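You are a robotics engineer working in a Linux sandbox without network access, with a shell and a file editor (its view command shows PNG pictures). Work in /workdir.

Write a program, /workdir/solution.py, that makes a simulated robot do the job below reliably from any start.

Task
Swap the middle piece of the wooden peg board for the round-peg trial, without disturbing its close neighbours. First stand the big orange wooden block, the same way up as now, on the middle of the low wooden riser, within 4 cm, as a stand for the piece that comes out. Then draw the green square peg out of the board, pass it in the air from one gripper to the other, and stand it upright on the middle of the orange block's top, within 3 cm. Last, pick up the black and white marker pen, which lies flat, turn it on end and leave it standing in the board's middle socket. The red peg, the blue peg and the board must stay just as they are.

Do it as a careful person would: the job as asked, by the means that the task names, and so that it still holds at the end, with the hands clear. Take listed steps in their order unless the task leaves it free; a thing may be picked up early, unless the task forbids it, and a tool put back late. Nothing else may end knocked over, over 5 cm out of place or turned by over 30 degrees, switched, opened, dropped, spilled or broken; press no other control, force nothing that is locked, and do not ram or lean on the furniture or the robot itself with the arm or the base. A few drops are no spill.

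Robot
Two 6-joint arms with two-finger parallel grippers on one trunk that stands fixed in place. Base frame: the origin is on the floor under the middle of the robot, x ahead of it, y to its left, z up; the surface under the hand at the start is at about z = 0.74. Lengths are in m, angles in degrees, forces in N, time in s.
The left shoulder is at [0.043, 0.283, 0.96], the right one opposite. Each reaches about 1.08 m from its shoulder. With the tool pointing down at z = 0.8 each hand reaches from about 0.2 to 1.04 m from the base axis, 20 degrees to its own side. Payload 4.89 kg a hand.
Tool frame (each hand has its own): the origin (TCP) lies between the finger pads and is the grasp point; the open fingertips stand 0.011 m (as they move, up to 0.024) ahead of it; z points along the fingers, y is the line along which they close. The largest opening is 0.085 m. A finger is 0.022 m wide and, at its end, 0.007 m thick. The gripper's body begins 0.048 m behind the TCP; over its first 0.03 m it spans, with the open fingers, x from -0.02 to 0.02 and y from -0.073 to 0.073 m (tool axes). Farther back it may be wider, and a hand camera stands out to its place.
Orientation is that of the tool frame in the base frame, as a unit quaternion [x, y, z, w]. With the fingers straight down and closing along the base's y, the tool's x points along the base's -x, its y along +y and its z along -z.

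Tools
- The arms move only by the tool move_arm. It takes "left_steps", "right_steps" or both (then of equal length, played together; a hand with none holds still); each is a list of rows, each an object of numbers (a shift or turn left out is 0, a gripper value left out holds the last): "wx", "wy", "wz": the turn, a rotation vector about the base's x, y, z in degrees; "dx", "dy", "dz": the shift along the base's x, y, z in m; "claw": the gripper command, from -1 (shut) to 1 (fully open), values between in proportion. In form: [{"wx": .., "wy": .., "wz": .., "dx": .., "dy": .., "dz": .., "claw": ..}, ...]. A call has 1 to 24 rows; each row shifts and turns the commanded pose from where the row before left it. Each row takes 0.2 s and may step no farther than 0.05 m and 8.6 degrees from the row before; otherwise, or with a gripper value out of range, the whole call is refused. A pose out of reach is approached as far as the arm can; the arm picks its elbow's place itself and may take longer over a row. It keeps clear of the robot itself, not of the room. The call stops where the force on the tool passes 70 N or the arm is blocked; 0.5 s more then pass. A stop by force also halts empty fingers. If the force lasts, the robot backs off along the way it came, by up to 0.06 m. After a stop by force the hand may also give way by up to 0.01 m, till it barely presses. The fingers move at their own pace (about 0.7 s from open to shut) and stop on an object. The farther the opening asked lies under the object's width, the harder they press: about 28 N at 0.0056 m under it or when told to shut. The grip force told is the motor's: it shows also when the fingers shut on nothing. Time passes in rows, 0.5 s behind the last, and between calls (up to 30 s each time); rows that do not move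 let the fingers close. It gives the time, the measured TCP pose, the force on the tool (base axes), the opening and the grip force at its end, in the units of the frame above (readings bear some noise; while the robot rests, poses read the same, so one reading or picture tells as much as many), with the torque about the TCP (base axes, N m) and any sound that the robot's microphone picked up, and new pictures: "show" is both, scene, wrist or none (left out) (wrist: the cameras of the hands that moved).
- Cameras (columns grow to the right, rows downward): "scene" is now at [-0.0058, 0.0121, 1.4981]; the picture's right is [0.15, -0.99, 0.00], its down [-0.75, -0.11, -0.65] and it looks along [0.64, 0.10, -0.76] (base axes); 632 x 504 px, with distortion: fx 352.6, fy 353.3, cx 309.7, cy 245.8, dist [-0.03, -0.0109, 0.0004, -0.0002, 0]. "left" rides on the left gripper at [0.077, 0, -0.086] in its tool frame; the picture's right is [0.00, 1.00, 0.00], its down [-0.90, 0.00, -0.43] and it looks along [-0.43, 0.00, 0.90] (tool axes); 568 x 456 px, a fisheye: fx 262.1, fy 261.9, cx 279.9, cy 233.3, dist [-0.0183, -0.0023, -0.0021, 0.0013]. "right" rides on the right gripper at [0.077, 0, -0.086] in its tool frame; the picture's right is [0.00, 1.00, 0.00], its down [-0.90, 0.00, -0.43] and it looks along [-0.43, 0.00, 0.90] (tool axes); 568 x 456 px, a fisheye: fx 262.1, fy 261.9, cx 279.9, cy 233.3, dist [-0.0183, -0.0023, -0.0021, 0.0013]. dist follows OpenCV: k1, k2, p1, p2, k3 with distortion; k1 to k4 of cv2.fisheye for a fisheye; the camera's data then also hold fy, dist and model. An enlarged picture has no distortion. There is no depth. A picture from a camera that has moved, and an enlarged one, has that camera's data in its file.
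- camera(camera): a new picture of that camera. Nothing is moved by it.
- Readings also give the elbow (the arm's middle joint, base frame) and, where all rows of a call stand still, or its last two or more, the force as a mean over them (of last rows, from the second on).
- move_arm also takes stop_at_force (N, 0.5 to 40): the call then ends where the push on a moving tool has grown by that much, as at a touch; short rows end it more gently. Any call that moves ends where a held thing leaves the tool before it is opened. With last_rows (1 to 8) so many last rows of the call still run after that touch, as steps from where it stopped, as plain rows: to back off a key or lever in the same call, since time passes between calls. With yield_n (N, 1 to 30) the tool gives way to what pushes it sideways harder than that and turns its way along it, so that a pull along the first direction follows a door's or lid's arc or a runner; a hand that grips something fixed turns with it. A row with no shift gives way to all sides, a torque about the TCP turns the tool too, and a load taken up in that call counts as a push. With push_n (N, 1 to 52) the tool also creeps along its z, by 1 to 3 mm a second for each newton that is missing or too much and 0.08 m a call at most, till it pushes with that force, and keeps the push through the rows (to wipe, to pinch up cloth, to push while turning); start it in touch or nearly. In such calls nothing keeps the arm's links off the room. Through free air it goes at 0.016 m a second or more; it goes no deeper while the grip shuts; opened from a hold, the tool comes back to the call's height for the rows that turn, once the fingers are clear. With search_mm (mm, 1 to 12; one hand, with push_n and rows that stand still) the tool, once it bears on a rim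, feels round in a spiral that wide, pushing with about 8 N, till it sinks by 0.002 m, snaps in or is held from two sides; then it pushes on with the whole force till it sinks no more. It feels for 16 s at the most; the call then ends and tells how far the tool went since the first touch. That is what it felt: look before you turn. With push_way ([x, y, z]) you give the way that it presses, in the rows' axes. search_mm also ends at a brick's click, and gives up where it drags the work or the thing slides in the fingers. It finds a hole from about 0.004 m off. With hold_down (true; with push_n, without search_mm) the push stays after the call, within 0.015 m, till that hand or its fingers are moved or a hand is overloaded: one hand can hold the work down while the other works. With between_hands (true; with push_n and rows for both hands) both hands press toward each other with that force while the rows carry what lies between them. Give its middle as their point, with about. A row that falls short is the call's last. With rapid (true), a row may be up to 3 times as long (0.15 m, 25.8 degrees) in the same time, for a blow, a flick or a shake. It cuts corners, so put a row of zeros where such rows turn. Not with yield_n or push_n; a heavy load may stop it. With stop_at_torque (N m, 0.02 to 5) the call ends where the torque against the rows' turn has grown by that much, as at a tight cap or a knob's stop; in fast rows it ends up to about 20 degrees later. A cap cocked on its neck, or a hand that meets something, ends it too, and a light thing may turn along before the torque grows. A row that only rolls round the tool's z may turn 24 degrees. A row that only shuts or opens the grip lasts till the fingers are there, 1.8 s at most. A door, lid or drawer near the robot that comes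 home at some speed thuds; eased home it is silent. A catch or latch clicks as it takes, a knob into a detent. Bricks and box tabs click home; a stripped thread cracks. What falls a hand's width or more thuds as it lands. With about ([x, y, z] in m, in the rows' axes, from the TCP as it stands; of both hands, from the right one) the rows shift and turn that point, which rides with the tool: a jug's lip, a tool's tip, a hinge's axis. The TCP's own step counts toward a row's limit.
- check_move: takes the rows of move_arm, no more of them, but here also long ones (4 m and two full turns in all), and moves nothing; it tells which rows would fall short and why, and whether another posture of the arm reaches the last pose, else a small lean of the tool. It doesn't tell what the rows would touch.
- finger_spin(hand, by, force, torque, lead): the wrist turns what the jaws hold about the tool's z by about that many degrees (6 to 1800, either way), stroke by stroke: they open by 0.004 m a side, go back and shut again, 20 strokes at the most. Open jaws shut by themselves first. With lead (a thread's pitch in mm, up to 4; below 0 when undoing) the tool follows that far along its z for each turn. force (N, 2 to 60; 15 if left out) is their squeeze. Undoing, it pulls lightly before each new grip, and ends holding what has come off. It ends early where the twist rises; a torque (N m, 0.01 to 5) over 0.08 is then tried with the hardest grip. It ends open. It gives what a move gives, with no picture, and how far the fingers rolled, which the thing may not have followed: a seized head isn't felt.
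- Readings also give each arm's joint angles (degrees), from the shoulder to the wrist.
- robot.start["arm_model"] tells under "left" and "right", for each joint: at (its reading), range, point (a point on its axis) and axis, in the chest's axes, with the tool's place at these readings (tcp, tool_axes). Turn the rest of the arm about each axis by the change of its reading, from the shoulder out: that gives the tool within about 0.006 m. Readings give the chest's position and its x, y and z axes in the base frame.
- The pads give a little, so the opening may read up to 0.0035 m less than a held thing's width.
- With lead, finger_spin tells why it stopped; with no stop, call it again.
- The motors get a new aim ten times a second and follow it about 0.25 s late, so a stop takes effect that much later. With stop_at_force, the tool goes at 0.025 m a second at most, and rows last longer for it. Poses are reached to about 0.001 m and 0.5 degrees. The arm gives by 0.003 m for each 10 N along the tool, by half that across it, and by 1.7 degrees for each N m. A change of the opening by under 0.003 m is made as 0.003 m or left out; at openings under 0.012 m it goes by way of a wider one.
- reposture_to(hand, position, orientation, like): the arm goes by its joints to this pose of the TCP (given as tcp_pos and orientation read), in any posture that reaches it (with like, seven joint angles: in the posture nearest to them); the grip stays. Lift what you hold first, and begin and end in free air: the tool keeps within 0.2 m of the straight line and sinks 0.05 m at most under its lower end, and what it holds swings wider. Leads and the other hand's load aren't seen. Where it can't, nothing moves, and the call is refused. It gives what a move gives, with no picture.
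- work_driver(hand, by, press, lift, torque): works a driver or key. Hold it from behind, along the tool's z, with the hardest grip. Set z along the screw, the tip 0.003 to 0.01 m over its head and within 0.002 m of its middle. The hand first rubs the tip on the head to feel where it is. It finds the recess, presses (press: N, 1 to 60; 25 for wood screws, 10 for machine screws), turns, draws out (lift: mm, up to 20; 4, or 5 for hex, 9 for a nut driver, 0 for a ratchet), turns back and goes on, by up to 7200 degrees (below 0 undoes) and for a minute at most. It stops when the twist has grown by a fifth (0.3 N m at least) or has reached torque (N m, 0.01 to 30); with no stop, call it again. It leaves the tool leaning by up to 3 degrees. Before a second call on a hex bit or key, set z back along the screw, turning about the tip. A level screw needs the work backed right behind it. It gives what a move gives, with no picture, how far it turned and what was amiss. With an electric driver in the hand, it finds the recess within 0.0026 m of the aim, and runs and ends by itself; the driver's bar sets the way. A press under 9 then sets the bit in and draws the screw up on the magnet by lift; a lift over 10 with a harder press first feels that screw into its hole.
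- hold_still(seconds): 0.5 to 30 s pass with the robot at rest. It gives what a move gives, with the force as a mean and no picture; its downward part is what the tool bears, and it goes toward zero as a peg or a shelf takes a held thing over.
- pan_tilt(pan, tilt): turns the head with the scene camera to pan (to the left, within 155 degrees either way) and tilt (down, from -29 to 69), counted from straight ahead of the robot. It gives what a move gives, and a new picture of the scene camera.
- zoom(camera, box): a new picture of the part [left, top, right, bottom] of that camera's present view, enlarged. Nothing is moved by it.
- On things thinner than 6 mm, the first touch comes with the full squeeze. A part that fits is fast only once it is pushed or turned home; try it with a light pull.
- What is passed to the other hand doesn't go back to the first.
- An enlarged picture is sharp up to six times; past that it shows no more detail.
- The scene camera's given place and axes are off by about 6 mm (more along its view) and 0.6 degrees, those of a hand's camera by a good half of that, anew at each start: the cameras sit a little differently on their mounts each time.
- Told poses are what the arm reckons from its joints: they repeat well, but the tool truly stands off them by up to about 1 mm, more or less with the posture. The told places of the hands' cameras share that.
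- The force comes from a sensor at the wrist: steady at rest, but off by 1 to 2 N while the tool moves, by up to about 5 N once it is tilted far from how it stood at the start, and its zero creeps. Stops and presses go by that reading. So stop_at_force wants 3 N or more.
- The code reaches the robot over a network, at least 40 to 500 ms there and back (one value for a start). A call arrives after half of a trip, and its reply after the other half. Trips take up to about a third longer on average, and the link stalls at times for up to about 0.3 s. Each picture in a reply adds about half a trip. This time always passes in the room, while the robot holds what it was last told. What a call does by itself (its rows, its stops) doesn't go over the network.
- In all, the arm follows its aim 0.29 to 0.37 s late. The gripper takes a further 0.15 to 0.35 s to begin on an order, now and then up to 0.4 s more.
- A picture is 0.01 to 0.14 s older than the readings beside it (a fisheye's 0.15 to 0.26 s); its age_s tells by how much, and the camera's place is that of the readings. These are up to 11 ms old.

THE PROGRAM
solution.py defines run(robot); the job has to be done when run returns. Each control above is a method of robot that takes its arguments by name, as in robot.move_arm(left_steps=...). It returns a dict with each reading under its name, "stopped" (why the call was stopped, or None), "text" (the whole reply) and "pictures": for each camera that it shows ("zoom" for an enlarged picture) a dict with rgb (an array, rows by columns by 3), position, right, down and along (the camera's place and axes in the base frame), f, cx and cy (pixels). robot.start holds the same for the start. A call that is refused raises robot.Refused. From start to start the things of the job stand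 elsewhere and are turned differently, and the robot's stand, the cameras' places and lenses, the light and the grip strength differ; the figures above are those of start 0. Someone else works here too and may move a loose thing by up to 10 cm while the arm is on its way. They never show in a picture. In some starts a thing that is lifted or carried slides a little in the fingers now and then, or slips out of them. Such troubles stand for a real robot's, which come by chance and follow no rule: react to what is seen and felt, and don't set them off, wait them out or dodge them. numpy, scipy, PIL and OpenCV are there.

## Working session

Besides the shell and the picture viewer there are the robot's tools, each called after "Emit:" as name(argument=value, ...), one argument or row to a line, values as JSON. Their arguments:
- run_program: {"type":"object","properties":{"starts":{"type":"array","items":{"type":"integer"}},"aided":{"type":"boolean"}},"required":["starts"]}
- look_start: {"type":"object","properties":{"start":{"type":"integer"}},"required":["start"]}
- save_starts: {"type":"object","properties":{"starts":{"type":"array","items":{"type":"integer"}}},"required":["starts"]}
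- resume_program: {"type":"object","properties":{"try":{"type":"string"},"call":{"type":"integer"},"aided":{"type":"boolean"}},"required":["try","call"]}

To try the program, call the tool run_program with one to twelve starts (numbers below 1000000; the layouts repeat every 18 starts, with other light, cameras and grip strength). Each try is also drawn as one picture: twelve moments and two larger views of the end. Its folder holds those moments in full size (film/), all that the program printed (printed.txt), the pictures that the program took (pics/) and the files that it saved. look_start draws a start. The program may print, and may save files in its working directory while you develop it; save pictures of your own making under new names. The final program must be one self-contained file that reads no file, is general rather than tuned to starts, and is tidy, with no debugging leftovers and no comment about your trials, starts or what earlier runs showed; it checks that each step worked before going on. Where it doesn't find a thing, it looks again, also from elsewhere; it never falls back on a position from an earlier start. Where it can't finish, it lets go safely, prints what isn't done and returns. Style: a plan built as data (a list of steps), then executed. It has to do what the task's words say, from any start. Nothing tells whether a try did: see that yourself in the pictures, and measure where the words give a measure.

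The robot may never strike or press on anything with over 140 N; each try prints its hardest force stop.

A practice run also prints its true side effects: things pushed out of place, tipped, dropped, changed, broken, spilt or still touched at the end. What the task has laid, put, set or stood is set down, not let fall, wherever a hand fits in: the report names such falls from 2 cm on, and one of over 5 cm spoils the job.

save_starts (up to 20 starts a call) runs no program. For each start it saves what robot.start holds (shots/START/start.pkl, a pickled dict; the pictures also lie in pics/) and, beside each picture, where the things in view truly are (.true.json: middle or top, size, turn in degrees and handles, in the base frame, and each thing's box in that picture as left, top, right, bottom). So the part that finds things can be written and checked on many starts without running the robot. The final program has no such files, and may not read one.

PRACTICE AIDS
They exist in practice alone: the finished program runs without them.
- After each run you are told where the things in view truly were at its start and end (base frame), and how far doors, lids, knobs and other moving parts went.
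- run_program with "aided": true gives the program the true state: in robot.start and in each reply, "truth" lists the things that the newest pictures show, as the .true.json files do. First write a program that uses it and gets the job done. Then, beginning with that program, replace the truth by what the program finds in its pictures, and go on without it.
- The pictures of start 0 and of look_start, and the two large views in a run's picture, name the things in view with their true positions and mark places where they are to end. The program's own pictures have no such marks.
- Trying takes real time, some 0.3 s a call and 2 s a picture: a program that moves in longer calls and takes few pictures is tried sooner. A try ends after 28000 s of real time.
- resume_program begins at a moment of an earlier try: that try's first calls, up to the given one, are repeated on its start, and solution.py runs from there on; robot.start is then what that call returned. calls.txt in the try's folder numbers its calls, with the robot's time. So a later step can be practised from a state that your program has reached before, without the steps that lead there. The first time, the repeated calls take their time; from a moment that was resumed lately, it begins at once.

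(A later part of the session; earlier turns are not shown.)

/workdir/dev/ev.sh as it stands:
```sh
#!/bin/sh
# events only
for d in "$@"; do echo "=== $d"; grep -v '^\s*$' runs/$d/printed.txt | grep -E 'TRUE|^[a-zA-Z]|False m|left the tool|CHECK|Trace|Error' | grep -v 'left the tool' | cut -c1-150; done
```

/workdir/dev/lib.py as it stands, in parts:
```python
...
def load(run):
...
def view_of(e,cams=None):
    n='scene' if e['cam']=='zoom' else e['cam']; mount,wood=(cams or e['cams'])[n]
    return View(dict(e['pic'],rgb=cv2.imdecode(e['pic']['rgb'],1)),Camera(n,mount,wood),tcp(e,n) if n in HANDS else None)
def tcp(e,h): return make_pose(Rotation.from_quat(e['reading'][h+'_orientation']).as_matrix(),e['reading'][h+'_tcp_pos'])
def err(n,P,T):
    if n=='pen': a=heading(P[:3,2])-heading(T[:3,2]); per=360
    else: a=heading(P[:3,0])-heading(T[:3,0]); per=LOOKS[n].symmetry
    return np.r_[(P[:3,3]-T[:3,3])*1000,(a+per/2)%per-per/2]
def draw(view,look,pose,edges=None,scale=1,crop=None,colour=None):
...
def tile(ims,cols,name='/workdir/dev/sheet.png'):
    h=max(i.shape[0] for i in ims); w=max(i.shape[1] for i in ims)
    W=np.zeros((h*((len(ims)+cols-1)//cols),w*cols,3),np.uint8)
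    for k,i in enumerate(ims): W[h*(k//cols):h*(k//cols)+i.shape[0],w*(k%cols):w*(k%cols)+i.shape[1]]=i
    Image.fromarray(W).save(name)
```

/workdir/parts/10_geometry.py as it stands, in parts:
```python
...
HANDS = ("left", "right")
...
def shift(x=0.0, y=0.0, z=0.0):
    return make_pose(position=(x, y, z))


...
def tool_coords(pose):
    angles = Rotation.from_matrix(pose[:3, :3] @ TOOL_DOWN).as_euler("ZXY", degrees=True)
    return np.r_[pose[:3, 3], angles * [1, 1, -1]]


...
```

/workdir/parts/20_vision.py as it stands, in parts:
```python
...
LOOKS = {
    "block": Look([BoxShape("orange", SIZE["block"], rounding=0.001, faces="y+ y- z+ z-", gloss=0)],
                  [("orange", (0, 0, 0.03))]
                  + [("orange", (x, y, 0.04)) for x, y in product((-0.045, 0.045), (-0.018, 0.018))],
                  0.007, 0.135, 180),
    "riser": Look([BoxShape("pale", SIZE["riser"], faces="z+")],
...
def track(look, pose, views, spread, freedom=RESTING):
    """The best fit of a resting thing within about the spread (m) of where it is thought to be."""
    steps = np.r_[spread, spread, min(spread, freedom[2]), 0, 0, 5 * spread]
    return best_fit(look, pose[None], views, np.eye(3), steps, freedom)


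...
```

Emit:
run_program(
  starts=[446,447,448,449,450,451,452,453,454,455,456,457],
  aided=true,
)

```text
start 446: the program ran to its end; ended at 644 s after 309 calls; force stops 0; side effects: none; picture: runs/017_start446/film.png
truly, at the start (base frame, m): wooden block middle [0.472, -0.012, 0.786], turned -71.0 degrees; wooden riser top [0.946, 0.006, 0.813], turned -90.0 degrees; green square peg middle [0.63, 0.144, 0.794], turned -90.0 degrees; marker pen middle [0.347, 0.316, 0.749], turned 59.0 degrees; middle peg socket top [0.63, 0.144, 0.752], turned -90.0 degrees; red square peg middle [0.63, 0.214, 0.794], turned -90.0 degrees; blue square peg middle [0.63, 0.074, 0.794], turned -90.0 degrees; peg board middle [0.63, 0.144, 0.761], turned -90.0 degrees; loose 5 mm hex key middle [0.775, 0.521, 0.742], turned -65.0 degrees
truly, at the end (base frame, m): wooden block middle [0.945, 0.006, 0.859], turned 120.0 degrees; wooden riser top [0.946, 0.006, 0.813], turned -90.0 degrees; green square peg middle [0.945, 0.006, 0.948], turned -50.0 degrees; marker pen middle [0.632, 0.143, 0.819], turned 95.0 degrees; middle peg socket top [0.63, 0.144, 0.752], turned -90.0 degrees; red square peg middle [0.63, 0.214, 0.794], turned -90.0 degrees; blue square peg middle [0.63, 0.074, 0.794], turned -90.0 degrees; thin hex key middle [0.525, 0.74, 0.741], turned 97.0 degrees

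start 447: the program ran to its end; ended at 553 s after 275 calls; force stops 0; side effects: peg tipped; picture: runs/017_start447/film.png
truly, at the start (base frame, m): wooden block middle [0.439, 0.244, 0.786], turned 13.0 degrees; wooden riser top [0.996, 0.052, 0.813], turned -90.0 degrees; green square peg middle [0.68, 0.191, 0.794], turned -90.0 degrees; marker pen middle [0.442, 0.575, 0.749], turned 42.0 degrees; middle peg socket top [0.68, 0.191, 0.752], turned -90.0 degrees; red square peg middle [0.68, 0.261, 0.794], turned -90.0 degrees; blue square peg middle [0.68, 0.121, 0.794], turned -90.0 degrees; peg board middle [0.68, 0.191, 0.761], turned -90.0 degrees; thin hex key middle [0.575, 0.64, 0.741], turned 97.0 degrees; dark hex key middle [0.766, 0.553, 0.741], turned 15.0 degrees
truly, at the end (base frame, m): wooden block middle [1.044, 0.11, 0.859], turned 128.0 degrees; wooden riser top [0.996, 0.052, 0.813], turned -90.0 degrees; green square peg middle [0.839, -0.056, 0.755], turned 12.0 degrees; marker pen middle [0.442, 0.575, 0.749], turned 42.0 degrees; middle peg socket top [0.68, 0.191, 0.752], turned -90.0 degrees; red square peg middle [0.68, 0.261, 0.794], turned -90.0 degrees; blue square peg middle [0.68, 0.121, 0.794], turned -90.0 degrees; thin hex key middle [0.575, 0.64, 0.741], turned 97.0 degrees

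start 448: the program ran to its end; ended at 429 s after 230 calls; force stops 0; side effects: none; picture: runs/017_start448/film.png
truly, at the start (base frame, m): wooden block middle [0.389, 0.054, 0.786], turned 13.0 degrees; wooden riser top [0.946, -0.138, 0.813], turned -90.0 degrees; green square peg middle [0.63, 0.001, 0.794], turned -90.0 degrees; marker pen middle [0.525, 0.183, 0.749], turned 151.0 degrees; middle peg socket top [0.63, 0.001, 0.752], turned -90.0 degrees; red square peg middle [0.63, 0.071, 0.794], turned -90.0 degrees; blue square peg middle [0.63, -0.069, 0.794], turned -90.0 degrees; dark hex key middle [0.716, 0.403, 0.741], turned 15.0 degrees; loose 5 mm hex key middle [0.775, 0.271, 0.742], turned -65.0 degrees; peg board middle [0.63, 0.001, 0.761], turned -90.0 degrees; thin hex key middle [0.525, 0.49, 0.741], turned 97.0 degrees; 4 mm hex key middle [0.878, 0.293, 0.749], turned -101.0 degrees; 6 mm hex key middle [0.882, 0.294, 0.749], turned -101.0 degrees; 7 mm hex key middle [0.885, 0.3, 0.746], turned -101.0 degrees; 8 mm hex key middle [0.893, 0.311, 0.746], turned -101.0 degrees; hex key holder middle [0.924, 0.31, 0.755], turned -101.0 degrees
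truly, at the end (base frame, m): wooden block middle [0.947, -0.138, 0.859], turned -140.0 degrees; wooden riser top [0.946, -0.138, 0.813], turned -90.0 degrees; green square peg middle [0.951, -0.139, 0.948], turned -150.0 degrees; marker pen middle [0.632, 0.001, 0.819], turned 94.0 degrees; middle peg socket top [0.63, 0.001, 0.752], turned -90.0 degrees; red square peg middle [0.63, 0.071, 0.794], turned -90.0 degrees; blue square peg middle [0.63, -0.069, 0.794], turned -90.0 degrees; thin hex key middle [0.525, 0.49, 0.741], turned 97.0 degrees; socket screw middle [0.71, 0.67, 0.779], turned to 0.0 degrees (shut 0.0, open 270.0); wooden cube middle [0.61, 0.81, 0.765], turned -78.0 degrees
truly, parts that move: socket screw turns from 0 (shut) to 270 (open) degrees: 0 at the start, 0 to 0 on the way, 0 at the end

start 449: the program ran to its end; ended at 651 s after 328 calls; force stops 0; side effects: none; picture: runs/017_start449/film.png
truly, at the start (base frame, m): wooden block middle [0.439, 0.254, 0.786], turned 13.0 degrees; wooden riser top [0.996, 0.062, 0.813], turned -90.0 degrees; green square peg middle [0.68, 0.201, 0.794], turned -90.0 degrees; marker pen middle [0.534, 0.413, 0.749], turned -111.0 degrees; middle peg socket top [0.68, 0.201, 0.752], turned -90.0 degrees; red square peg middle [0.68, 0.271, 0.794], turned -90.0 degrees; blue square peg middle [0.68, 0.131, 0.794], turned -90.0 degrees
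truly, at the end (base frame, m): wooden block middle [0.994, 0.061, 0.859], turned 130.0 degrees; wooden riser top [0.996, 0.062, 0.813], turned -90.0 degrees; green square peg middle [0.995, 0.061, 0.948], turned -40.0 degrees; marker pen middle [0.681, 0.202, 0.819], turned 131.0 degrees; middle peg socket top [0.68, 0.201, 0.752], turned -90.0 degrees; red square peg middle [0.68, 0.271, 0.794], turned -90.0 degrees; blue square peg middle [0.68, 0.131, 0.794], turned -89.0 degrees

start 450: the program ran to its end; ended at 406 s after 211 calls; force stops 0; side effects: none; picture: runs/017_start450/film.png
truly, at the start (base frame, m): wooden block middle [0.386, -0.149, 0.786], turned -52.0 degrees; wooden riser top [0.821, -0.188, 0.813], turned -90.0 degrees; green square peg middle [0.505, -0.05, 0.794], turned -90.0 degrees; marker pen middle [0.561, 0.401, 0.749], turned -84.0 degrees; middle peg socket top [0.505, -0.05, 0.752], turned -90.0 degrees; red square peg middle [0.505, 0.02, 0.794], turned -90.0 degrees; blue square peg middle [0.505, -0.12, 0.794], turned -90.0 degrees; wooden riser middle [0.821, -0.188, 0.776], turned -90.0 degrees; peg board middle [0.505, -0.05, 0.761], turned -90.0 degrees; loose 5 mm hex key middle [0.725, 0.371, 0.742], turned -65.0 degrees
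truly, at the end (base frame, m): wooden block middle [0.821, -0.188, 0.859], turned -71.0 degrees; wooden riser top [0.821, -0.188, 0.813], turned -90.0 degrees; green square peg middle [0.822, -0.189, 0.948], turned -51.0 degrees; marker pen middle [0.504, -0.05, 0.819], turned -87.0 degrees; middle peg socket top [0.505, -0.05, 0.752], turned -90.0 degrees; red square peg middle [0.505, 0.02, 0.794], turned -90.0 degrees; blue square peg middle [0.505, -0.12, 0.794], turned -90.0 degrees; thin hex key middle [0.475, 0.59, 0.741], turned 97.0 degrees; dark hex key middle [0.666, 0.503, 0.741], turned 15.0 degrees
truly, parts that move: socket screw turns from 0 (shut) to 270 (open) degrees: 0 at the start, 0 to 0 on the way, 0 at the end

start 451: the program ran to its end; ended at 387 s after 218 calls; force stops 0; side effects: none; picture: runs/017_start451/film.png
truly, at the start (base frame, m): wooden block middle [0.344, -0.057, 0.786], turned -147.0 degrees; wooden riser top [0.915, -0.188, 0.813], turned -90.0 degrees; green square peg middle [0.599, -0.05, 0.794], turned -90.0 degrees; marker pen middle [0.557, 0.216, 0.749], turned -166.0 degrees; middle peg socket top [0.599, -0.05, 0.752], turned -90.0 degrees; red square peg middle [0.599, 0.02, 0.794], turned -90.0 degrees; blue square peg middle [0.599, -0.12, 0.794], turned -90.0 degrees; peg board middle [0.599, -0.05, 0.761], turned -90.0 degrees
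truly, at the end (base frame, m): wooden block middle [0.915, -0.188, 0.859], turned 70.0 degrees; wooden riser top [0.915, -0.188, 0.813], turned -90.0 degrees; green square peg middle [0.915, -0.189, 0.948], turned -160.0 degrees; marker pen middle [0.599, -0.05, 0.819], turned -85.0 degrees; middle peg socket top [0.599, -0.05, 0.752], turned -90.0 degrees; red square peg middle [0.599, 0.02, 0.794], turned -90.0 degrees; blue square peg middle [0.599, -0.12, 0.794], turned -90.0 degrees; thin hex key middle [0.525, 0.59, 0.741], turned 97.0 degrees

start 452: the program ran to its end; ended at 448 s after 213 calls; force stops 0; side effects: none; picture: runs/017_start452/film.png
truly, at the start (base frame, m): wooden block middle [0.375, -0.136, 0.786], turned 78.0 degrees; wooden riser top [0.908, -0.238, 0.813], turned -90.0 degrees; green square peg middle [0.592, -0.1, 0.794], turned -90.0 degrees; marker pen middle [0.626, 0.212, 0.749], turned -101.0 degrees; middle peg socket top [0.592, -0.1, 0.752], turned -90.0 degrees; red square peg middle [0.592, -0.03, 0.794], turned -90.0 degrees; blue square peg middle [0.592, -0.17, 0.794], turned -90.0 degrees; peg board middle [0.592, -0.1, 0.761], turned -90.0 degrees
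truly, at the end (base frame, m): wooden block middle [0.907, -0.237, 0.859], turned 120.0 degrees; wooden riser top [0.908, -0.238, 0.813], turned -90.0 degrees; green square peg middle [0.908, -0.239, 0.948], turned -170.0 degrees; marker pen middle [0.591, -0.1, 0.819], turned -85.0 degrees; middle peg socket top [0.592, -0.1, 0.752], turned -90.0 degrees; red square peg middle [0.592, -0.03, 0.794], turned -90.0 degrees; blue square peg middle [0.592, -0.17, 0.794], turned -90.0 degrees; thin hex key middle [0.525, 0.54, 0.741], turned 97.0 degrees
truly, parts that move: socket screw turns from 0 (shut) to 270 (open) degrees: 0 at the start, 0 to 0 on the way, 0 at the end

start 453: the program ran to its end; ended at 597 s after 278 calls; force stops 0; side effects: none; picture: runs/017_start453/film.png
truly, at the start (base frame, m): wooden block middle [0.409, 0.022, 0.786], turned 143.0 degrees; wooden riser top [0.896, 0.049, 0.813], turned -90.0 degrees; green square peg middle [0.58, 0.187, 0.794], turned -90.0 degrees; marker pen middle [0.471, 0.54, 0.749], turned -87.0 degrees; middle peg socket top [0.58, 0.187, 0.752], turned -90.0 degrees; red square peg middle [0.58, 0.257, 0.794], turned -90.0 degrees; blue square peg middle [0.58, 0.117, 0.794], turned -90.0 degrees; dark hex key middle [0.666, 0.603, 0.741], turned 15.0 degrees; loose 5 mm hex key middle [0.725, 0.471, 0.742], turned -65.0 degrees; peg board middle [0.58, 0.187, 0.761], turned -90.0 degrees; thin hex key middle [0.475, 0.69, 0.741], turned 97.0 degrees
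truly, at the end (base frame, m): wooden block middle [0.896, 0.049, 0.859], turned -60.0 degrees; wooden riser top [0.896, 0.049, 0.813], turned -90.0 degrees; green square peg middle [0.897, 0.05, 0.948], turned -149.0 degrees; marker pen middle [0.58, 0.187, 0.819], turned -86.0 degrees; middle peg socket top [0.58, 0.187, 0.752], turned -90.0 degrees; red square peg middle [0.58, 0.257, 0.794], turned -90.0 degrees; blue square peg middle [0.58, 0.117, 0.794], turned -90.0 degrees; dark hex key middle [0.666, 0.603, 0.741], turned 15.0 degrees
truly, parts that move: socket screw turns from 0 (shut) to 270 (open) degrees: 0 at the start, 0 to 0 on the way, 0 at the end

start 454: the program ran to its end; ended at 429 s after 222 calls; force stops 0; side effects: none; picture: runs/017_start454/film.png
truly, at the start (base frame, m): wooden block middle [0.301, -0.088, 0.786], turned 48.0 degrees; wooden riser top [0.896, -0.163, 0.813], turned -90.0 degrees; green square peg middle [0.58, -0.025, 0.794], turned -90.0 degrees; marker pen middle [0.281, 0.228, 0.749], turned -155.0 degrees; middle peg socket top [0.58, -0.025, 0.752], turned -90.0 degrees; red square peg middle [0.58, 0.045, 0.794], turned -90.0 degrees; blue square peg middle [0.58, -0.095, 0.794], turned -90.0 degrees; peg board middle [0.58, -0.025, 0.761], turned -90.0 degrees; loose 5 mm hex key middle [0.725, 0.321, 0.742], turned -65.0 degrees; 4 mm hex key middle [0.828, 0.343, 0.749], turned -101.0 degrees; 6 mm hex key middle [0.832, 0.344, 0.749], turned -101.0 degrees; wooden riser middle [0.896, -0.163, 0.776], turned -90.0 degrees; dark hex key middle [0.666, 0.453, 0.741], turned 15.0 degrees; 7 mm hex key middle [0.836, 0.35, 0.746], turned -101.0 degrees; hex key holder middle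 [0.874, 0.36, 0.755], turned -101.0 degrees; 8 mm hex key middle [0.843, 0.361, 0.747], turned -101.0 degrees
truly, at the end (base frame, m): wooden block middle [0.897, -0.163, 0.859], turned 130.0 degrees; wooden riser top [0.896, -0.163, 0.813], turned -90.0 degrees; green square peg middle [0.901, -0.163, 0.948], turned -50.0 degrees; marker pen middle [0.581, -0.025, 0.819], turned -96.0 degrees; middle peg socket top [0.58, -0.025, 0.752], turned -90.0 degrees; red square peg middle [0.58, 0.045, 0.794], turned -90.0 degrees; blue square peg middle [0.58, -0.095, 0.794], turned -90.0 degrees; thin hex key middle [0.475, 0.54, 0.741], turned 97.0 degrees; dark hex key middle [0.666, 0.453, 0.741], turned 15.0 degrees
truly, parts that move: socket screw turns from 0 (shut) to 270 (open) degrees: 0 at the start, 0 to 0 on the way, 0 at the end

start 455: the program ran to its end; ended at 450 s after 209 calls; force stops 0; side effects: none; picture: runs/017_start455/film.png
truly, at the start (base frame, m): wooden block middle [0.316, -0.05, 0.786], turned 57.0 degrees; wooden riser top [0.815, -0.138, 0.813], turned -90.0 degrees; green square peg middle [0.499, 0.0, 0.794], turned -90.0 degrees; marker pen middle [0.369, 0.351, 0.749], turned -110.0 degrees; middle peg socket top [0.499, 0.0, 0.752], turned -90.0 degrees; red square peg middle [0.499, 0.07, 0.794], turned -90.0 degrees; blue square peg middle [0.499, -0.07, 0.794], turned -90.0 degrees; loose 5 mm hex key middle [0.725, 0.421, 0.742], turned -65.0 degrees; peg board middle [0.499, 0.0, 0.761], turned -90.0 degrees; dark hex key middle [0.666, 0.553, 0.741], turned 15.0 degrees; 4 mm hex key middle [0.828, 0.443, 0.749], turned -101.0 degrees; 6 mm hex key middle [0.832, 0.444, 0.749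], turned -101.0 degrees; 7 mm hex key middle [0.836, 0.45, 0.746], turned -101.0 degrees; hex key holder middle [0.874, 0.46, 0.755], turned -101.0 degrees
truly, at the end (base frame, m): wooden block middle [0.816, -0.138, 0.859], turned 30.0 degrees; wooden riser top [0.815, -0.138, 0.813], turned -90.0 degrees; green square peg middle [0.814, -0.138, 0.948], turned -170.0 degrees; marker pen middle [0.5, 0.0, 0.819], turned -95.0 degrees; middle peg socket top [0.499, 0.0, 0.752], turned -90.0 degrees; red square peg middle [0.499, 0.07, 0.794], turned -90.0 degrees; blue square peg middle [0.499, -0.07, 0.794], turned -90.0 degrees; dark hex key middle [0.666, 0.553, 0.741], turned 15.0 degrees

start 456: the program ran to its end; ended at 414 s after 223 calls; force stops 0; side effects: none; picture: runs/017_start456/film.png
truly, at the start (base frame, m): wooden block middle [0.354, -0.042, 0.786], turned 61.0 degrees; wooden riser top [0.946, -0.168, 0.813], turned -90.0 degrees; green square peg middle [0.63, -0.03, 0.794], turned -90.0 degrees; marker pen middle [0.425, 0.209, 0.749], turned 125.0 degrees; middle peg socket top [0.63, -0.03, 0.752], turned -90.0 degrees; red square peg middle [0.63, 0.04, 0.794], turned -90.0 degrees; blue square peg middle [0.63, -0.1, 0.794], turned -90.0 degrees; peg board middle [0.63, -0.03, 0.761], turned -90.0 degrees; loose 5 mm hex key middle [0.775, 0.321, 0.742], turned -65.0 degrees
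truly, at the end (base frame, m): wooden block middle [0.948, -0.169, 0.859], turned -139.0 degrees; wooden riser top [0.946, -0.168, 0.813], turned -90.0 degrees; green square peg middle [0.952, -0.172, 0.948], turned -160.0 degrees; marker pen middle [0.631, -0.03, 0.819], turned -94.0 degrees; middle peg socket top [0.63, -0.03, 0.752], turned -90.0 degrees; red square peg middle [0.63, 0.04, 0.794], turned -90.0 degrees; blue square peg middle [0.63, -0.1, 0.794], turned -90.0 degrees; thin hex key middle [0.525, 0.54, 0.741], turned 97.0 degrees
truly, parts that move: socket screw turns from 0 (shut) to 270 (open) degrees: 0 at the start, 0 to 0 on the way, 0 at the end

start 457: the program ran to its end; ended at 443 s after 243 calls; force stops 0; side effects: none; picture: runs/017_start457/film.png
truly, at the start (base frame, m): wooden block middle [0.439, 0.232, 0.786], turned 13.0 degrees; wooden riser top [0.996, 0.04, 0.813], turned -90.0 degrees; green square peg middle [0.68, 0.179, 0.794], turned -90.0 degrees; marker pen middle [0.409, 0.489, 0.749], turned 159.0 degrees; middle peg socket top [0.68, 0.179, 0.752], turned -90.0 degrees; red square peg middle [0.68, 0.249, 0.794], turned -90.0 degrees; blue square peg middle [0.68, 0.109, 0.794], turned -90.0 degrees; peg board middle [0.68, 0.179, 0.761], turned -90.0 degrees; thin hex key middle [0.575, 0.64, 0.741], turned 97.0 degrees
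truly, at the end (base frame, m): wooden block middle [0.995, 0.039, 0.859], turned 130.0 degrees; wooden riser top [0.996, 0.04, 0.813], turned -90.0 degrees; green square peg middle [0.997, 0.039, 0.948], turned -50.0 degrees; marker pen middle [0.681, 0.179, 0.819], turned 109.0 degrees; middle peg socket top [0.68, 0.179, 0.752], turned -90.0 degrees; red square peg middle [0.68, 0.249, 0.794], turned -90.0 degrees; blue square peg middle [0.68, 0.109, 0.794], turned -90.0 degrees
```

```bash
cd /workdir && dev/ev.sh $(cd runs; ls -d 017_* | grep -v 447) | grep -v 'job is done'; echo; grep -v '^\s*$' runs/017_start447/printed.txt | cut -c1-170 | awk '/choose_place block/{p=1} p' | head -90
```

```text
=== 017_start446
 133.3   TRUE MOVE block [ 0.472 -0.012  0.786] -> [ 0.389 -0.012  0.786] tilt 0 pick/aim
 134.5 still_there block False m 0.15
pick up the orange block: the block is not where it was
pick up the orange block: the block slid in the fingers
 248.1   TRUE SLIDE block in left [-21.   0.  29.] -> [-38.  -0.  54.] tilt 0 z 0.786 put/carry
 330.8   TRUE SLIDE block in left [-38.  -0.  54.] -> [-54.  -1.  81.] tilt 0 z 0.786 put/carry/put_aside
stand the block on the middle of the riser: the block slipped out of the left hand
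=== 017_start448
=== 017_start449
 185.9   TRUE SLIDE block in left [-30.  -1.  35.] -> [-53.  28.  60.] tilt 0 z 0.786 put/carry
stand the block on the middle of the riser: the block slipped out of the left hand
 434.2   TRUE SLIDE pen in left [-4. -1. 20.] -> [ 22. -30. 166.] tilt 37 z 0.748 put/carry
stand the pen in the middle socket: the pen slipped out of the left hand
 498.8   TRUE SLIDE pen in right [-5. -1. 22.] -> [-14.  30. 161.] tilt 36 z 0.748 put/carry
stand the pen in the middle socket: the pen slipped out of the right hand
 558.0   TRUE SLIDE pen in left [-4. -1. 22.] -> [-15.  -1. 120.] tilt 36 z 0.748 put/carry
stand the pen in the middle socket: the pen slipped out of the left hand
=== 017_start450
 328.9   TRUE MOVE pen [0.561 0.401 0.749] -> [0.53  0.481 0.749] tilt 0 pick/aim
 330.1 still_there pen False m 0.03
=== 017_start451
 110.6   TRUE MOVE block [ 0.344 -0.057  0.786] -> [ 0.401 -0.072  0.786] tilt 0 pick/aim
 111.6   TRUE MOVE block [ 0.401 -0.072  0.786] -> [ 0.411 -0.074  0.786] tilt 0 pick/aim
=== 017_start452
=== 017_start453
 138.7   TRUE MOVE block [0.409 0.022 0.786] -> [ 0.379 -0.032  0.786] tilt 0 pick/aim
 140.1   TRUE MOVE block [ 0.379 -0.032  0.786] -> [ 0.373 -0.043  0.786] tilt 0 pick/aim
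 181.8   TRUE SLIDE block in left [-8.  1. 27.] -> [-19.  -0.  56.] tilt 0 z 0.786 put/carry
 198.3   TRUE SLIDE block in left [-19.  -0.  56.] -> [-31.   4.  82.] tilt 0 z 0.787 put/carry/put_aside
stand the block on the middle of the riser: the block slipped out of the left hand
 377.5   TRUE SLIDE peg in right [-8. -0. 37.] -> [-9. -0. 41.] tilt 1 z 0.851 hand_over
 420.3   TRUE SLIDE peg in left [-16.   0.   3.] -> [109. -42.   4.] tilt 90 z 0.755 put/carry
stand the peg on the middle of the block: the peg slipped out of the left hand
=== 017_start454
 136.5   TRUE MOVE block [ 0.301 -0.088  0.786] -> [ 0.381 -0.108  0.786] tilt 0 pick/aim
 137.8 still_there block False m 0.03
=== 017_start455
=== 017_start456
=== 017_start457
 362.1   TRUE SLIDE pen in left [-4.  1. 21.] -> [ 10. -24. 124.] tilt 18 z 0.749 put/carry
stand the pen in the middle socket: the pen slipped out of the left hand

 144.2 choose_place block [  0.997   0.055   0.903 129.726   0.268 -43.852]
 153.0 check_grip left block slid 2.0 lean 2.2 err [-0.3  0.1 -3. ] true tilt 0 m 0.61
 161.3 check_grip left block slid 3.4 lean 0.8 err [ 1.8  0.7 -0.6] true tilt 0 m 0.65
 169.6 check_grip left block slid 0.2 lean 0.9 err [ 1.2  1.3 -0.4] true tilt 0 m 0.67
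 178.0 check_grip left block slid 0.2 lean 1.8 err [ 1.5  0.8 -0.4] true tilt 0 m 0.64
 186.1 check_grip left block slid 0.3 lean 1.8 err [ 1.6  0.1 -0.9] true tilt 0 m 0.74
 193.8 check_grip left block slid 0.4 lean 2.2 err [ 1.7  0.5 -1.8] true tilt 0 m 0.71
 207.2 check_grip left block slid 1.8 lean 2.5 err [ 0.3  2.6 -1. ] true tilt 1 m 0.64
 215.1 check_grip left block slid 0.5 lean 0.2 err [ 0.   2.4 -0.1] true tilt 3 m 0.57
 224.2   stopped: put stopped in row 11 (left hand): the force on the tool changed by as much as was asked; the 
 242.2 spot board True err [0.  0.3 0. ] true tilt 0 m 0.64/1.00
 244.6 spot peg True err [-0.1  0.2  0.5] true tilt 0 m 0.38/0.42/1.00
 244.6 choose_grip peg right [  0.68    0.191   0.833 -89.486  -0.001 -11.999] False
 259.4 spot peg True err [0.1 0.  0.4] true tilt 0 m 0.67/0.28/1.00
 264.5 still_there peg True m 0.76
 270.8 grasp right peg True 0.0301
 275.1 check_grip right peg slid 1.2 lean 0.4 err [-0.4 -0.1  0.6] true tilt 0 m 0.67
 275.1 choose_meeting right [  0.4    -0.16    0.892 -79.794  -0.145 -11.677]
 285.4   stopped: hand_over stopped in row 7 (right hand): the held thing left the tool; the commanded pose is now the
 285.4   TRUE SLIDE peg in right [-8.  0. 37.] -> [ 10.  25. 113.] tilt 0 z 0.782 hand_over
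pass the peg to the other gripper: the peg slipped out of the right hand
 295.0 spot board True err [0.  0.3 0. ] true tilt 0 m 1.00
 297.5 spot peg True err [0.7 0.6 0.4] true tilt 0 m 0.79/1.00/0.50
 297.5 choose_grip peg left [   0.49     0.012    0.821 -172.866   -0.031  -12.049] False
 313.7 spot peg True err [-0.9  0.7  0.4] true tilt 0 m 1.00/0.40
 318.6 still_there peg True m 1.00
 324.9 grasp left peg True 0.0301
 328.6 check_grip left peg slid 0.7 lean 0.4 err [-1.3 -0.  -0.3] true tilt 0 m 0.80
 328.6 choose_meeting left [  0.48    0.199   0.893  80.674   0.481 -11.663]
 342.9   stopped: hand_over stopped in row 20 (left hand): the held thing left the tool; the commanded pose is now the
 342.9   TRUE SLIDE peg in left [-7.  0. 37.] -> [-21.  -8.  93.] tilt 0 z 0.782 hand_over
pass the peg to the other gripper: the peg slipped out of the left hand
 352.6 spot board True err [0.  0.3 0. ] true tilt 0 m 1.00
 355.1 spot peg True err [ 1.  -0.   0.3] true tilt 0 m 0.71/1.00/0.31
 355.1 choose_grip peg right [   0.485    0.124    0.821 -107.43     0.021  -12.042] False
 368.4 spot peg True err [0.1 0.3 0.5] true tilt 0 m 1.00/0.51
 373.2 still_there peg True m 1.00
 380.2 grasp right peg True 0.0301
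 383.8 check_grip right peg slid 0.9 lean 0.4 err [ 0.1 -0.1  0.1] true tilt 0 m 0.80
 383.8 choose_meeting right [  0.56   -0.04    0.894  -0.574  -0.189 -11.753]
 390.3   stopped: hand_over stopped in row 7 (right hand): the held thing left the tool; the commanded pose is now the
 390.3   TRUE SLIDE peg in right [-8.  0. 38.] -> [ 9. -2. 81.] tilt 0 z 0.783 hand_over
pass the peg to the other gripper: the peg slipped out of the right hand
 400.5 spot board True err [0.  0.3 0. ] true tilt 0 m 1.00
 403.0 spot peg True err [1.1 0.2 0.4] true tilt 0 m 0.67/1.00/0.37
 403.0 choose_grip peg right [  0.496   0.114   0.821  78.225  -0.043 -12.003] False
 416.4 spot peg True err [0.8 0.9 0.5] true tilt 0 m 1.00/0.44
 421.3 still_there peg True m 1.00
 427.6 grasp right peg True 0.0301
 431.2 check_grip right peg slid 0.3 lean 1.0 err [ 0.4  0.3 -0.1] true tilt 0 m 0.74
 431.2 choose_meeting right [  0.6    -0.04    0.893 -59.772   0.212 -11.422]
 445.9 check_grip right peg slid 0.7 lean 1.7 err [-0.1 -0.2  0.9] true tilt 1 m 0.83
 456.4 check_grip right peg slid 1.5 lean 1.0 err [ 0.6 -0.6 -0.2] true tilt 1 m 0.86
 467.2 grasp left peg True 0.0301
 477.6 check_grip left peg slid 1.1 lean 1.3 err [0.9 0.3 0.2] true tilt 1 m 0.64
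 477.6 choose_place peg [  0.988   0.055   0.936 -19.472  -0.047  64.686]
 487.8   stopped: put/carry stopped in row 8 (left hand): the held thing left the tool; the commanded pose is now the 
 487.8   TRUE MOVE block [0.995 0.051 0.859] -> [1.031 0.093 0.859] tilt 0 put/carry
 487.8   TRUE SLIDE peg in left [-14.  -0.   2.] -> [164. -97.  85.] tilt 90 z 0.755 put/carry
 489.3   TRUE MOVE block [1.031 0.093 0.859] -> [1.044 0.11  0.859] tilt 0 put/carry
stand the peg on the middle of the block: the peg slipped out of the left hand
 498.4 spot board True err [0.  0.3 0. ] true tilt 0 m 0.93/1.00
 500.7 spot peg True err [ 0.6  2.  -0.2] true tilt 90 m 1.00/0.46/1.00
draw the green peg out of the board: there is no way to take the peg
 500.7 spot board True err [0.  0.3 0. ] true tilt 0 m 1.00
 506.9 spot peg True err [ 0.6  2.  -0.2] true tilt 90 m 1.00/0.42/1.00
draw the green peg out of the board: there is no way to take the peg
 506.9 spot board True err [0.  0.3 0. ] true tilt 0 m 1.00
 513.2 spot peg True err [ 0.6  2.  -0.2] true tilt 90 m 1.00/0.46/1.00
draw the green peg out of the board: there is no way to take the peg
 513.2 spot board True err [0.  0.3 0. ] true tilt 0 m 1.00
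 519.8 spot peg True err [ 0.6  2.  -0.2] true tilt 90 m 1.00/0.42/1.00
draw the green peg out of the board: there is no way to take the peg
 519.8 spot board True err [ 0.   0.3 -0. ] true tilt 0 m 1.00
 526.4 spot peg True err [ 0.6  2.  -0.2] true tilt 90 m 1.00/0.46/1.00
draw the green peg out of the board: there is no way to take the peg
 526.4 spot board True err [0.  0.3 0. ] true tilt 0 m 1.00
 532.9 spot peg True err [ 0.6  2.  -0.2] true tilt 90 m 1.00/0.46/1.00
draw the green peg out of the board: there is no way to take the peg
 532.9 spot board True err [0.  0.3 0. ] true tilt 0 m 1.00
 539.1 spot peg True err [ 0.6  2.  -0.2] true tilt 90 m 1.00/0.46/1.00
draw the green peg out of the board: there is no way to take the peg
 539.1 spot board True err [0.  0.3 0. ] true tilt 0 m 1.00
 545.3 spot peg True err [ 0.6  2.  -0.2] true tilt 90 m 1.00/0.46/1.00
draw the green peg out of the board: there is no way to take the peg
 545.3 spot board True err [0.  0.3 0. ] true tilt 0 m 1.00
 551.5 spot peg True err [ 0.6  2.  -0.2] true tilt 90 m 1.00/0.46/1.00
draw the green peg out of the board: there is no way to take the peg
Not done: draw the green peg out of the board; pass the peg to the other gripper; stand the peg on the middle of the block; pick up the marker pen; stand the pen in the m
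..........
```

View /workdir/runs/017_start447/film.png

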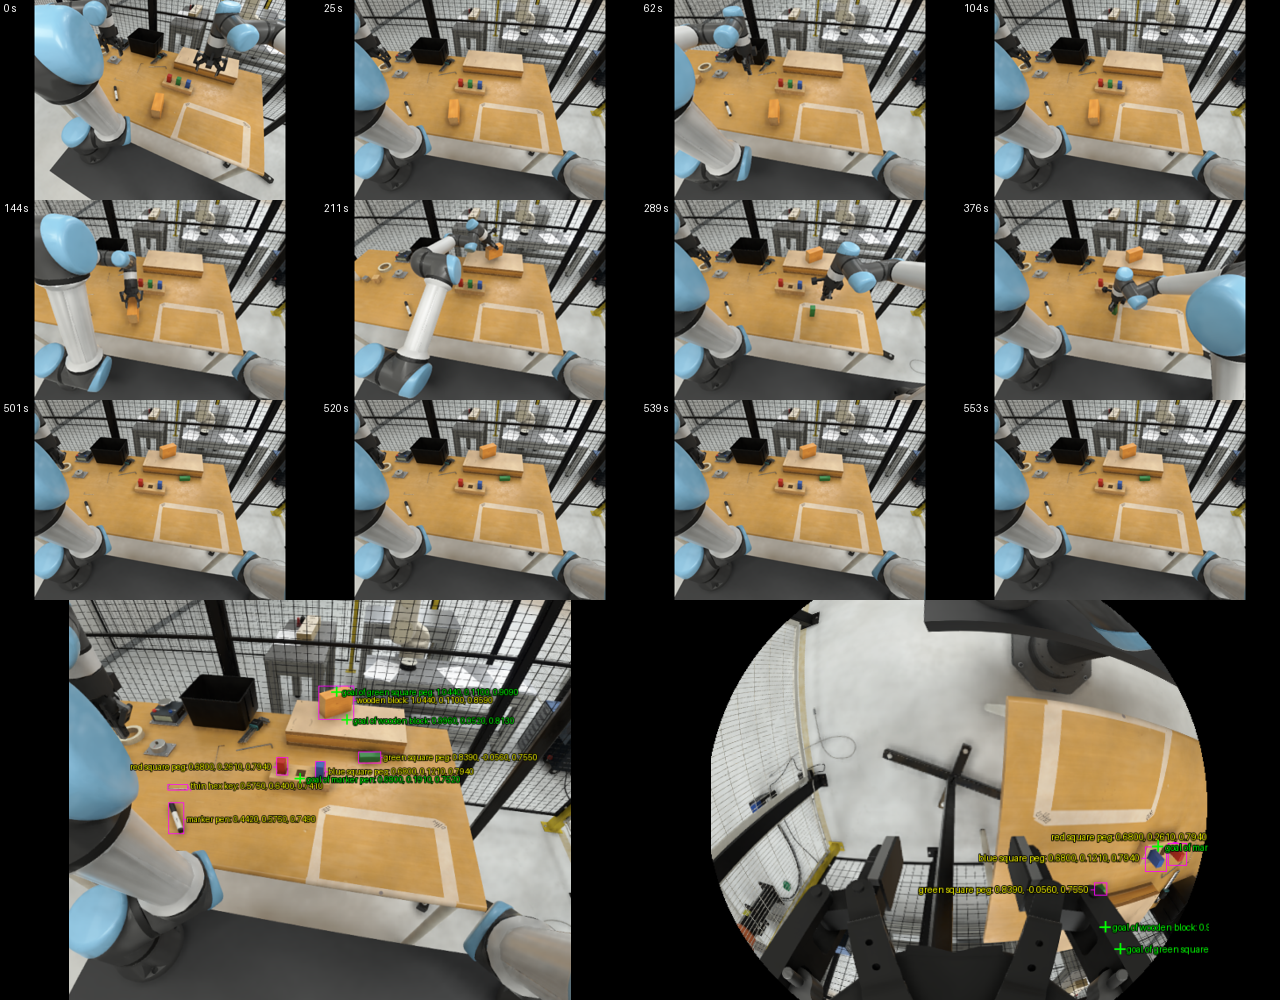

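```bash
cd /workdir && grep -v '^\s*$' runs/017_start446/printed.txt | cut -c1-150 | awk '$1>240 && $1<345'; grep -n "" runs/017_start447/calls.txt | awk -F'[ :]+' 'NR>225 && NR<250' | cut -c1-140; cat dev/mc.py
```

```text
 243.3 check_grip left block slid 0.8 lean 0.3 err [ 0.6  0.  -0.5] true tilt 0 m 0.66
 248.1   stopped: put/carry stopped in row 6 (left hand): the force on the tool changed by as much as was asked; the c
 248.1   TRUE SLIDE block in left [-21.   0.  29.] -> [-38.  -0.  54.] tilt 0 z 0.786 put/carry
 250.6 check_grip left block slid 30.2 lean 0.7 err [ 1.2  0.5 -0.6] true tilt 0 m 0.68
 250.6 choose_spot left [  0.348  -0.099   0.852 160.394   0.823 -36.055]
 330.8   stopped: put/carry/put_aside stopped in row 7 (left hand): the held thing left the tool; the commanded pose is now the 
 330.8   TRUE SLIDE block in left [-38.  -0.  54.] -> [-54.  -1.  81.] tilt 0 z 0.786 put/carry/put_aside
 344.7 spot board True err [0.4 0.  0.2] true tilt 0 m 1.00
226:226 456.4 s hold_still
227:227 456.7 s camera
228:228 457.2 s camera
229:229 457.6 s zoom
230:230 464.2 s move_arm
231:231 465.9 s move_arm
232:232 467.2 s hold_still
233:233 469.0 s move_arm
234:234 471.7 s move_arm
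235:235 472.1 s check_move
236:236 476.3 s move_arm
237:237 477.6 s hold_still
238:238 477.9 s camera
239:239 478.4 s zoom
240:240 480.4 s zoom
241:241 481.6 s check_move
242:242 485.6 s move_arm
243:243 487.8 s move_arm
244:244 489.3 s hold_still
245:245 491.8 s move_arm
246:246 492.2 s check_move
247:247 497.1 s move_arm
248:248 498.4 s hold_still
249:249 498.6 s zoom
# planner Monte Carlo with things falling out of the hand
import sys,io,contextlib,traceback
args=sys.argv[1:]; __name__='x'
exec(open('/workdir/dev/fake.py').read())
ST={}
def landing(job,name,hand,rng):
    P=job.where(name); size=size_of(name)
    lying=name=='pen' or (name=='peg' and rng.random()<(0.9 if hand==job.taker else 0.3))
    yaw=heading(P[:3,2])+rng.normal()*25 if name=='pen' else heading(P[:3,0])+rng.normal()*8
    if name=='peg' and lying: yaw=rng.uniform(0,360)
    R=turn('z',yaw)@(LYING if lying else np.eye(4))
    c=P[:3,3]+np.r_[rng.normal(size=2)*0.012,0]+(R[:3,2]*0.05 if name=='peg' and lying else 0)
    for r in np.arange(0,0.2,0.004):
        for a in rng.permutation(16):
            p=c+r*np.array([np.cos(a*.3927),np.sin(a*.3927),0]); Q=shift(*p)@R
            pts=apply(Q,np.array(list(product(*[np.linspace(-s/2,s/2,7) for s in size]))))
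            level=TABLE_Z; ok=True
            for n,B in job.at.items():
                d=beside(pts,B,size_of(n))
                if n=='riser' and beside(p[None],B,size_of(n)-.03)[0]<1e-4: level=B[2,3]+size_of(n)[2]/2
                elif d.min()<0.002: ok=False
            if ok: Q[2,3]=level+half_height(Q,size); return Q
_ma=Fake.move_arm
def move_arm(s,left_steps=None,right_steps=None,**k):
    job=ST['job']; h='left' if left_steps else 'right'; rows=left_steps or right_steps
    if ST.get('travel') and h in job.held and ST['drops']:
        name=job.held[h][0]; key=name+('T' if name=='peg' and job.taker==h else '')
        if ST['drops'][0]==key:
            ST['count']-=len(rows)
            if ST['count']<0:
                r=_ma(s,**{h+'_steps':rows[:max(1,len(rows)+ST['count'])]}); job.reading.update(r)
                TRUTH[name]=landing(job,name,h,ST['rng']); s.r[h+'_gripper_width']=0.001
                ST['log'].append(f"{key}{h[0]} {TRUTH[name][:3,3].round(3).tolist()} hd {heading(TRUTH[name][:3,2]):.0f} ln {lean(TRUTH[name]):.0f}")
                ST['drops'].pop(0); ST['count']=ST['rng'].integers(3,24); return s.rep(stopped='left')
    return _ma(s,left_steps,right_steps,**k)
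Fake.move_arm=move_arm
_tr=Body.travel
def travel(s,*a):
    ST['travel']=True
    try: return _tr(s,*a)
    finally: ST['travel']=False
Body.travel=travel
_init=Job.__init__
def init(s,r): _init(s,r); ST['job']=s
Job.__init__=init
Observer.bareness=lambda s,p:((p[:,1]>-.24+OFF[CUR[0]])&(p[:,0]>.3)&((p[:,1]<.42+OFF[CUR[0]])|(p[:,0]<.5)))*1.0
if len(args)>2: seeds=[int(a) for a in args[1:]]
else: seeds=range(int(args[0]),int(args[1]))
for seed in seeds:
    rng=np.random.default_rng(seed); (i,s,T),=shots([seed%18]); CUR[0]=i
    drops=[d for d in('block','peg','pegT','pen') if rng.random()<.6]
    ST.update(drops=drops,count=rng.integers(3,24),rng=rng,log=[])
    TRUTH.clear(); TRUTH.update(T); OUT.clear(); t=time.time(); f=Fake(s); o=io.StringIO()
    with contextlib.redirect_stdout(o):
        try: run(f)
        except Exception: traceback.print_exc(file=o)
    lines=[l for l in o.getvalue().splitlines() if 'slipped' not in l and l!='The job is done.']
    print(seed,'OK' if 'job is done' in o.getvalue() else 'FAIL',f'{time.time()-t:.0f}s',*((ST['log'],dict(Counter(l.split(': ')[-1][:70] for l in lines))) if lines else ()),flush=True)
    if len(args)>2:
        print(o.getvalue()); print('\n'.join(OUT)); job=ST['job']
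        print({n:p[:3,3].round(3).tolist() for n,p in job.at.items()},[ (h,tool_coords(job.tcp(h))) for h in HANDS],job.held.keys())
```

```bash
cd /workdir && cat > /tmp/v.py <<'EOF'
exec(open('/workdir/dev/lib.py').read())
import os
ims=[]
for run in sorted(os.listdir('/workdir/runs')):
    if run[:3] not in ('016','017'): continue
    L=load(run)
    idx=[i for i,e in enumerate(L) if e['tag']=='put/check_grip' and any(n=='peg' for n,_ in e['held'].values()) and e['cam'] in HANDS]
    if not idx: continue
    i=idx[-1]; vs=[view_of(L[i]),view_of(L[i+1])]; B=L[i]['at']['block']; out=[]
    for v in ([vs[0]],[vs[1]],vs):
        f=track(LOOKS['block'],B,v,0.003); out.append(f"{f.match:.2f} {np.linalg.norm(err('block',f.pose,L[i]['T']['block'])[:2]):.0f}")
    wrong=[track(LOOKS['block'],B@shift(*d),vs,0.003).match for d in ((.025,0),(-.025,0),(0,.02),(0,-.02),(.05,0),(0,.04))]
    print(run,round(tool_coords(tcp(L[i],L[i]['cam']))[5]),out,np.round(wrong,2))
    if len(ims)<8: ims+=[cv2.resize(draw(v,LOOKS['block'],B),(426,342)) for v in vs]
tile(ims,4)
EOF
python3 /tmp/v.py
```

```text
016_start434 65 ['0.72 2', '0.38 2', '0.33 1'] [0.25 0.19 0.33 0.43 0.12 0.12]
016_start435 66 ['0.61 1', '0.23 1', '0.42 1'] [0.14 0.43 0.42 0.42 0.15 0.07]
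016_start436 66 ['0.71 1', '0.48 2', '0.53 0'] [0.41 0.23 0.48 0.33 0.1  0.48]
016_start437 68 ['0.78 2', '0.60 1', '0.60 2'] [0.26 0.26 0.19 0.56 0.22 0.14]
016_start438 66 ['0.57 2', '0.33 1', '0.36 1'] [0.28 0.18 0.34 0.36 0.05 0.09]
016_start439 65 ['0.62 2', '0.18 2', '0.32 2'] [0.31 0.15 0.16 0.31 0.08 0.1 ]
016_start440 65 ['0.62 2', '0.21 3', '0.31 1'] [0.21 0.34 0.31 0.07 0.1  0.11]
016_start441 65 ['0.64 2', '0.50 2', '0.55 2'] [0.4  0.53 0.48 0.57 0.22 0.13]
016_start442 68 ['0.59 2', '0.17 3', '0.36 1'] [0.23 0.36 0.09 0.35 0.24 0.08]
016_start443 65 ['0.55 2', '0.27 3', '0.41 4'] [0.23 0.27 0.32 0.39 0.18 0.15]
016_start444 68 ['0.58 1', '0.21 1', '0.35 1'] [0.35 0.23 0.09 0.35 0.11 0.1 ]
016_start445 64 ['0.95 3', '0.49 2', '0.63 1'] [0.4  0.64 0.64 0.13 0.28 0.06]
017_start446 62 ['0.79 3', '0.53 1', '0.57 1'] [0.59 0.35 0.58 0.58 0.28 0.07]
017_start448 64 ['0.97 1', '0.60 4', '0.59 1'] [0.29 0.46 0.42 0.45 0.28 0.06]
017_start449 65 ['0.70 2', '0.51 2', '0.58 1'] [0.38 0.42 0.58 0.58 0.3  0.11]
017_start450 69 ['0.62 3', '0.54 2', '0.54 2'] [0.23 0.34 0.14 0.54 0.15 0.09]
017_start451 64 ['0.76 0', '0.56 2', '0.63 0'] [0.62 0.34 0.61 0.62 0.23 0.29]
017_start452 66 ['0.69 0', '0.23 2', '0.46 1'] [0.21 0.21 0.46 0.46 0.18 0.06]
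017_start453 41 ['0.99 1', '0.56 1', '0.69 1'] [0.36 0.36 0.68 0.71 0.28 0.11]
017_start454 65 ['0.49 11', '0.49 1', '0.31 4'] [0.28 0.21 0.46 0.14 0.22 0.11]
017_start455 65 ['0.56 1', '0.34 1', '0.43 1'] [0.27 0.2  0.11 0.39 0.19 0.16]
017_start456 66 ['0.76 2', '0.56 5', '0.41 9'] [0.29 0.3  0.36 0.44 0.21 0.08]
017_start457 62 ['0.92 2', '0.58 4', '0.66 1'] [0.39 0.65 0.67 0.14 0.32 0.1 ]
```

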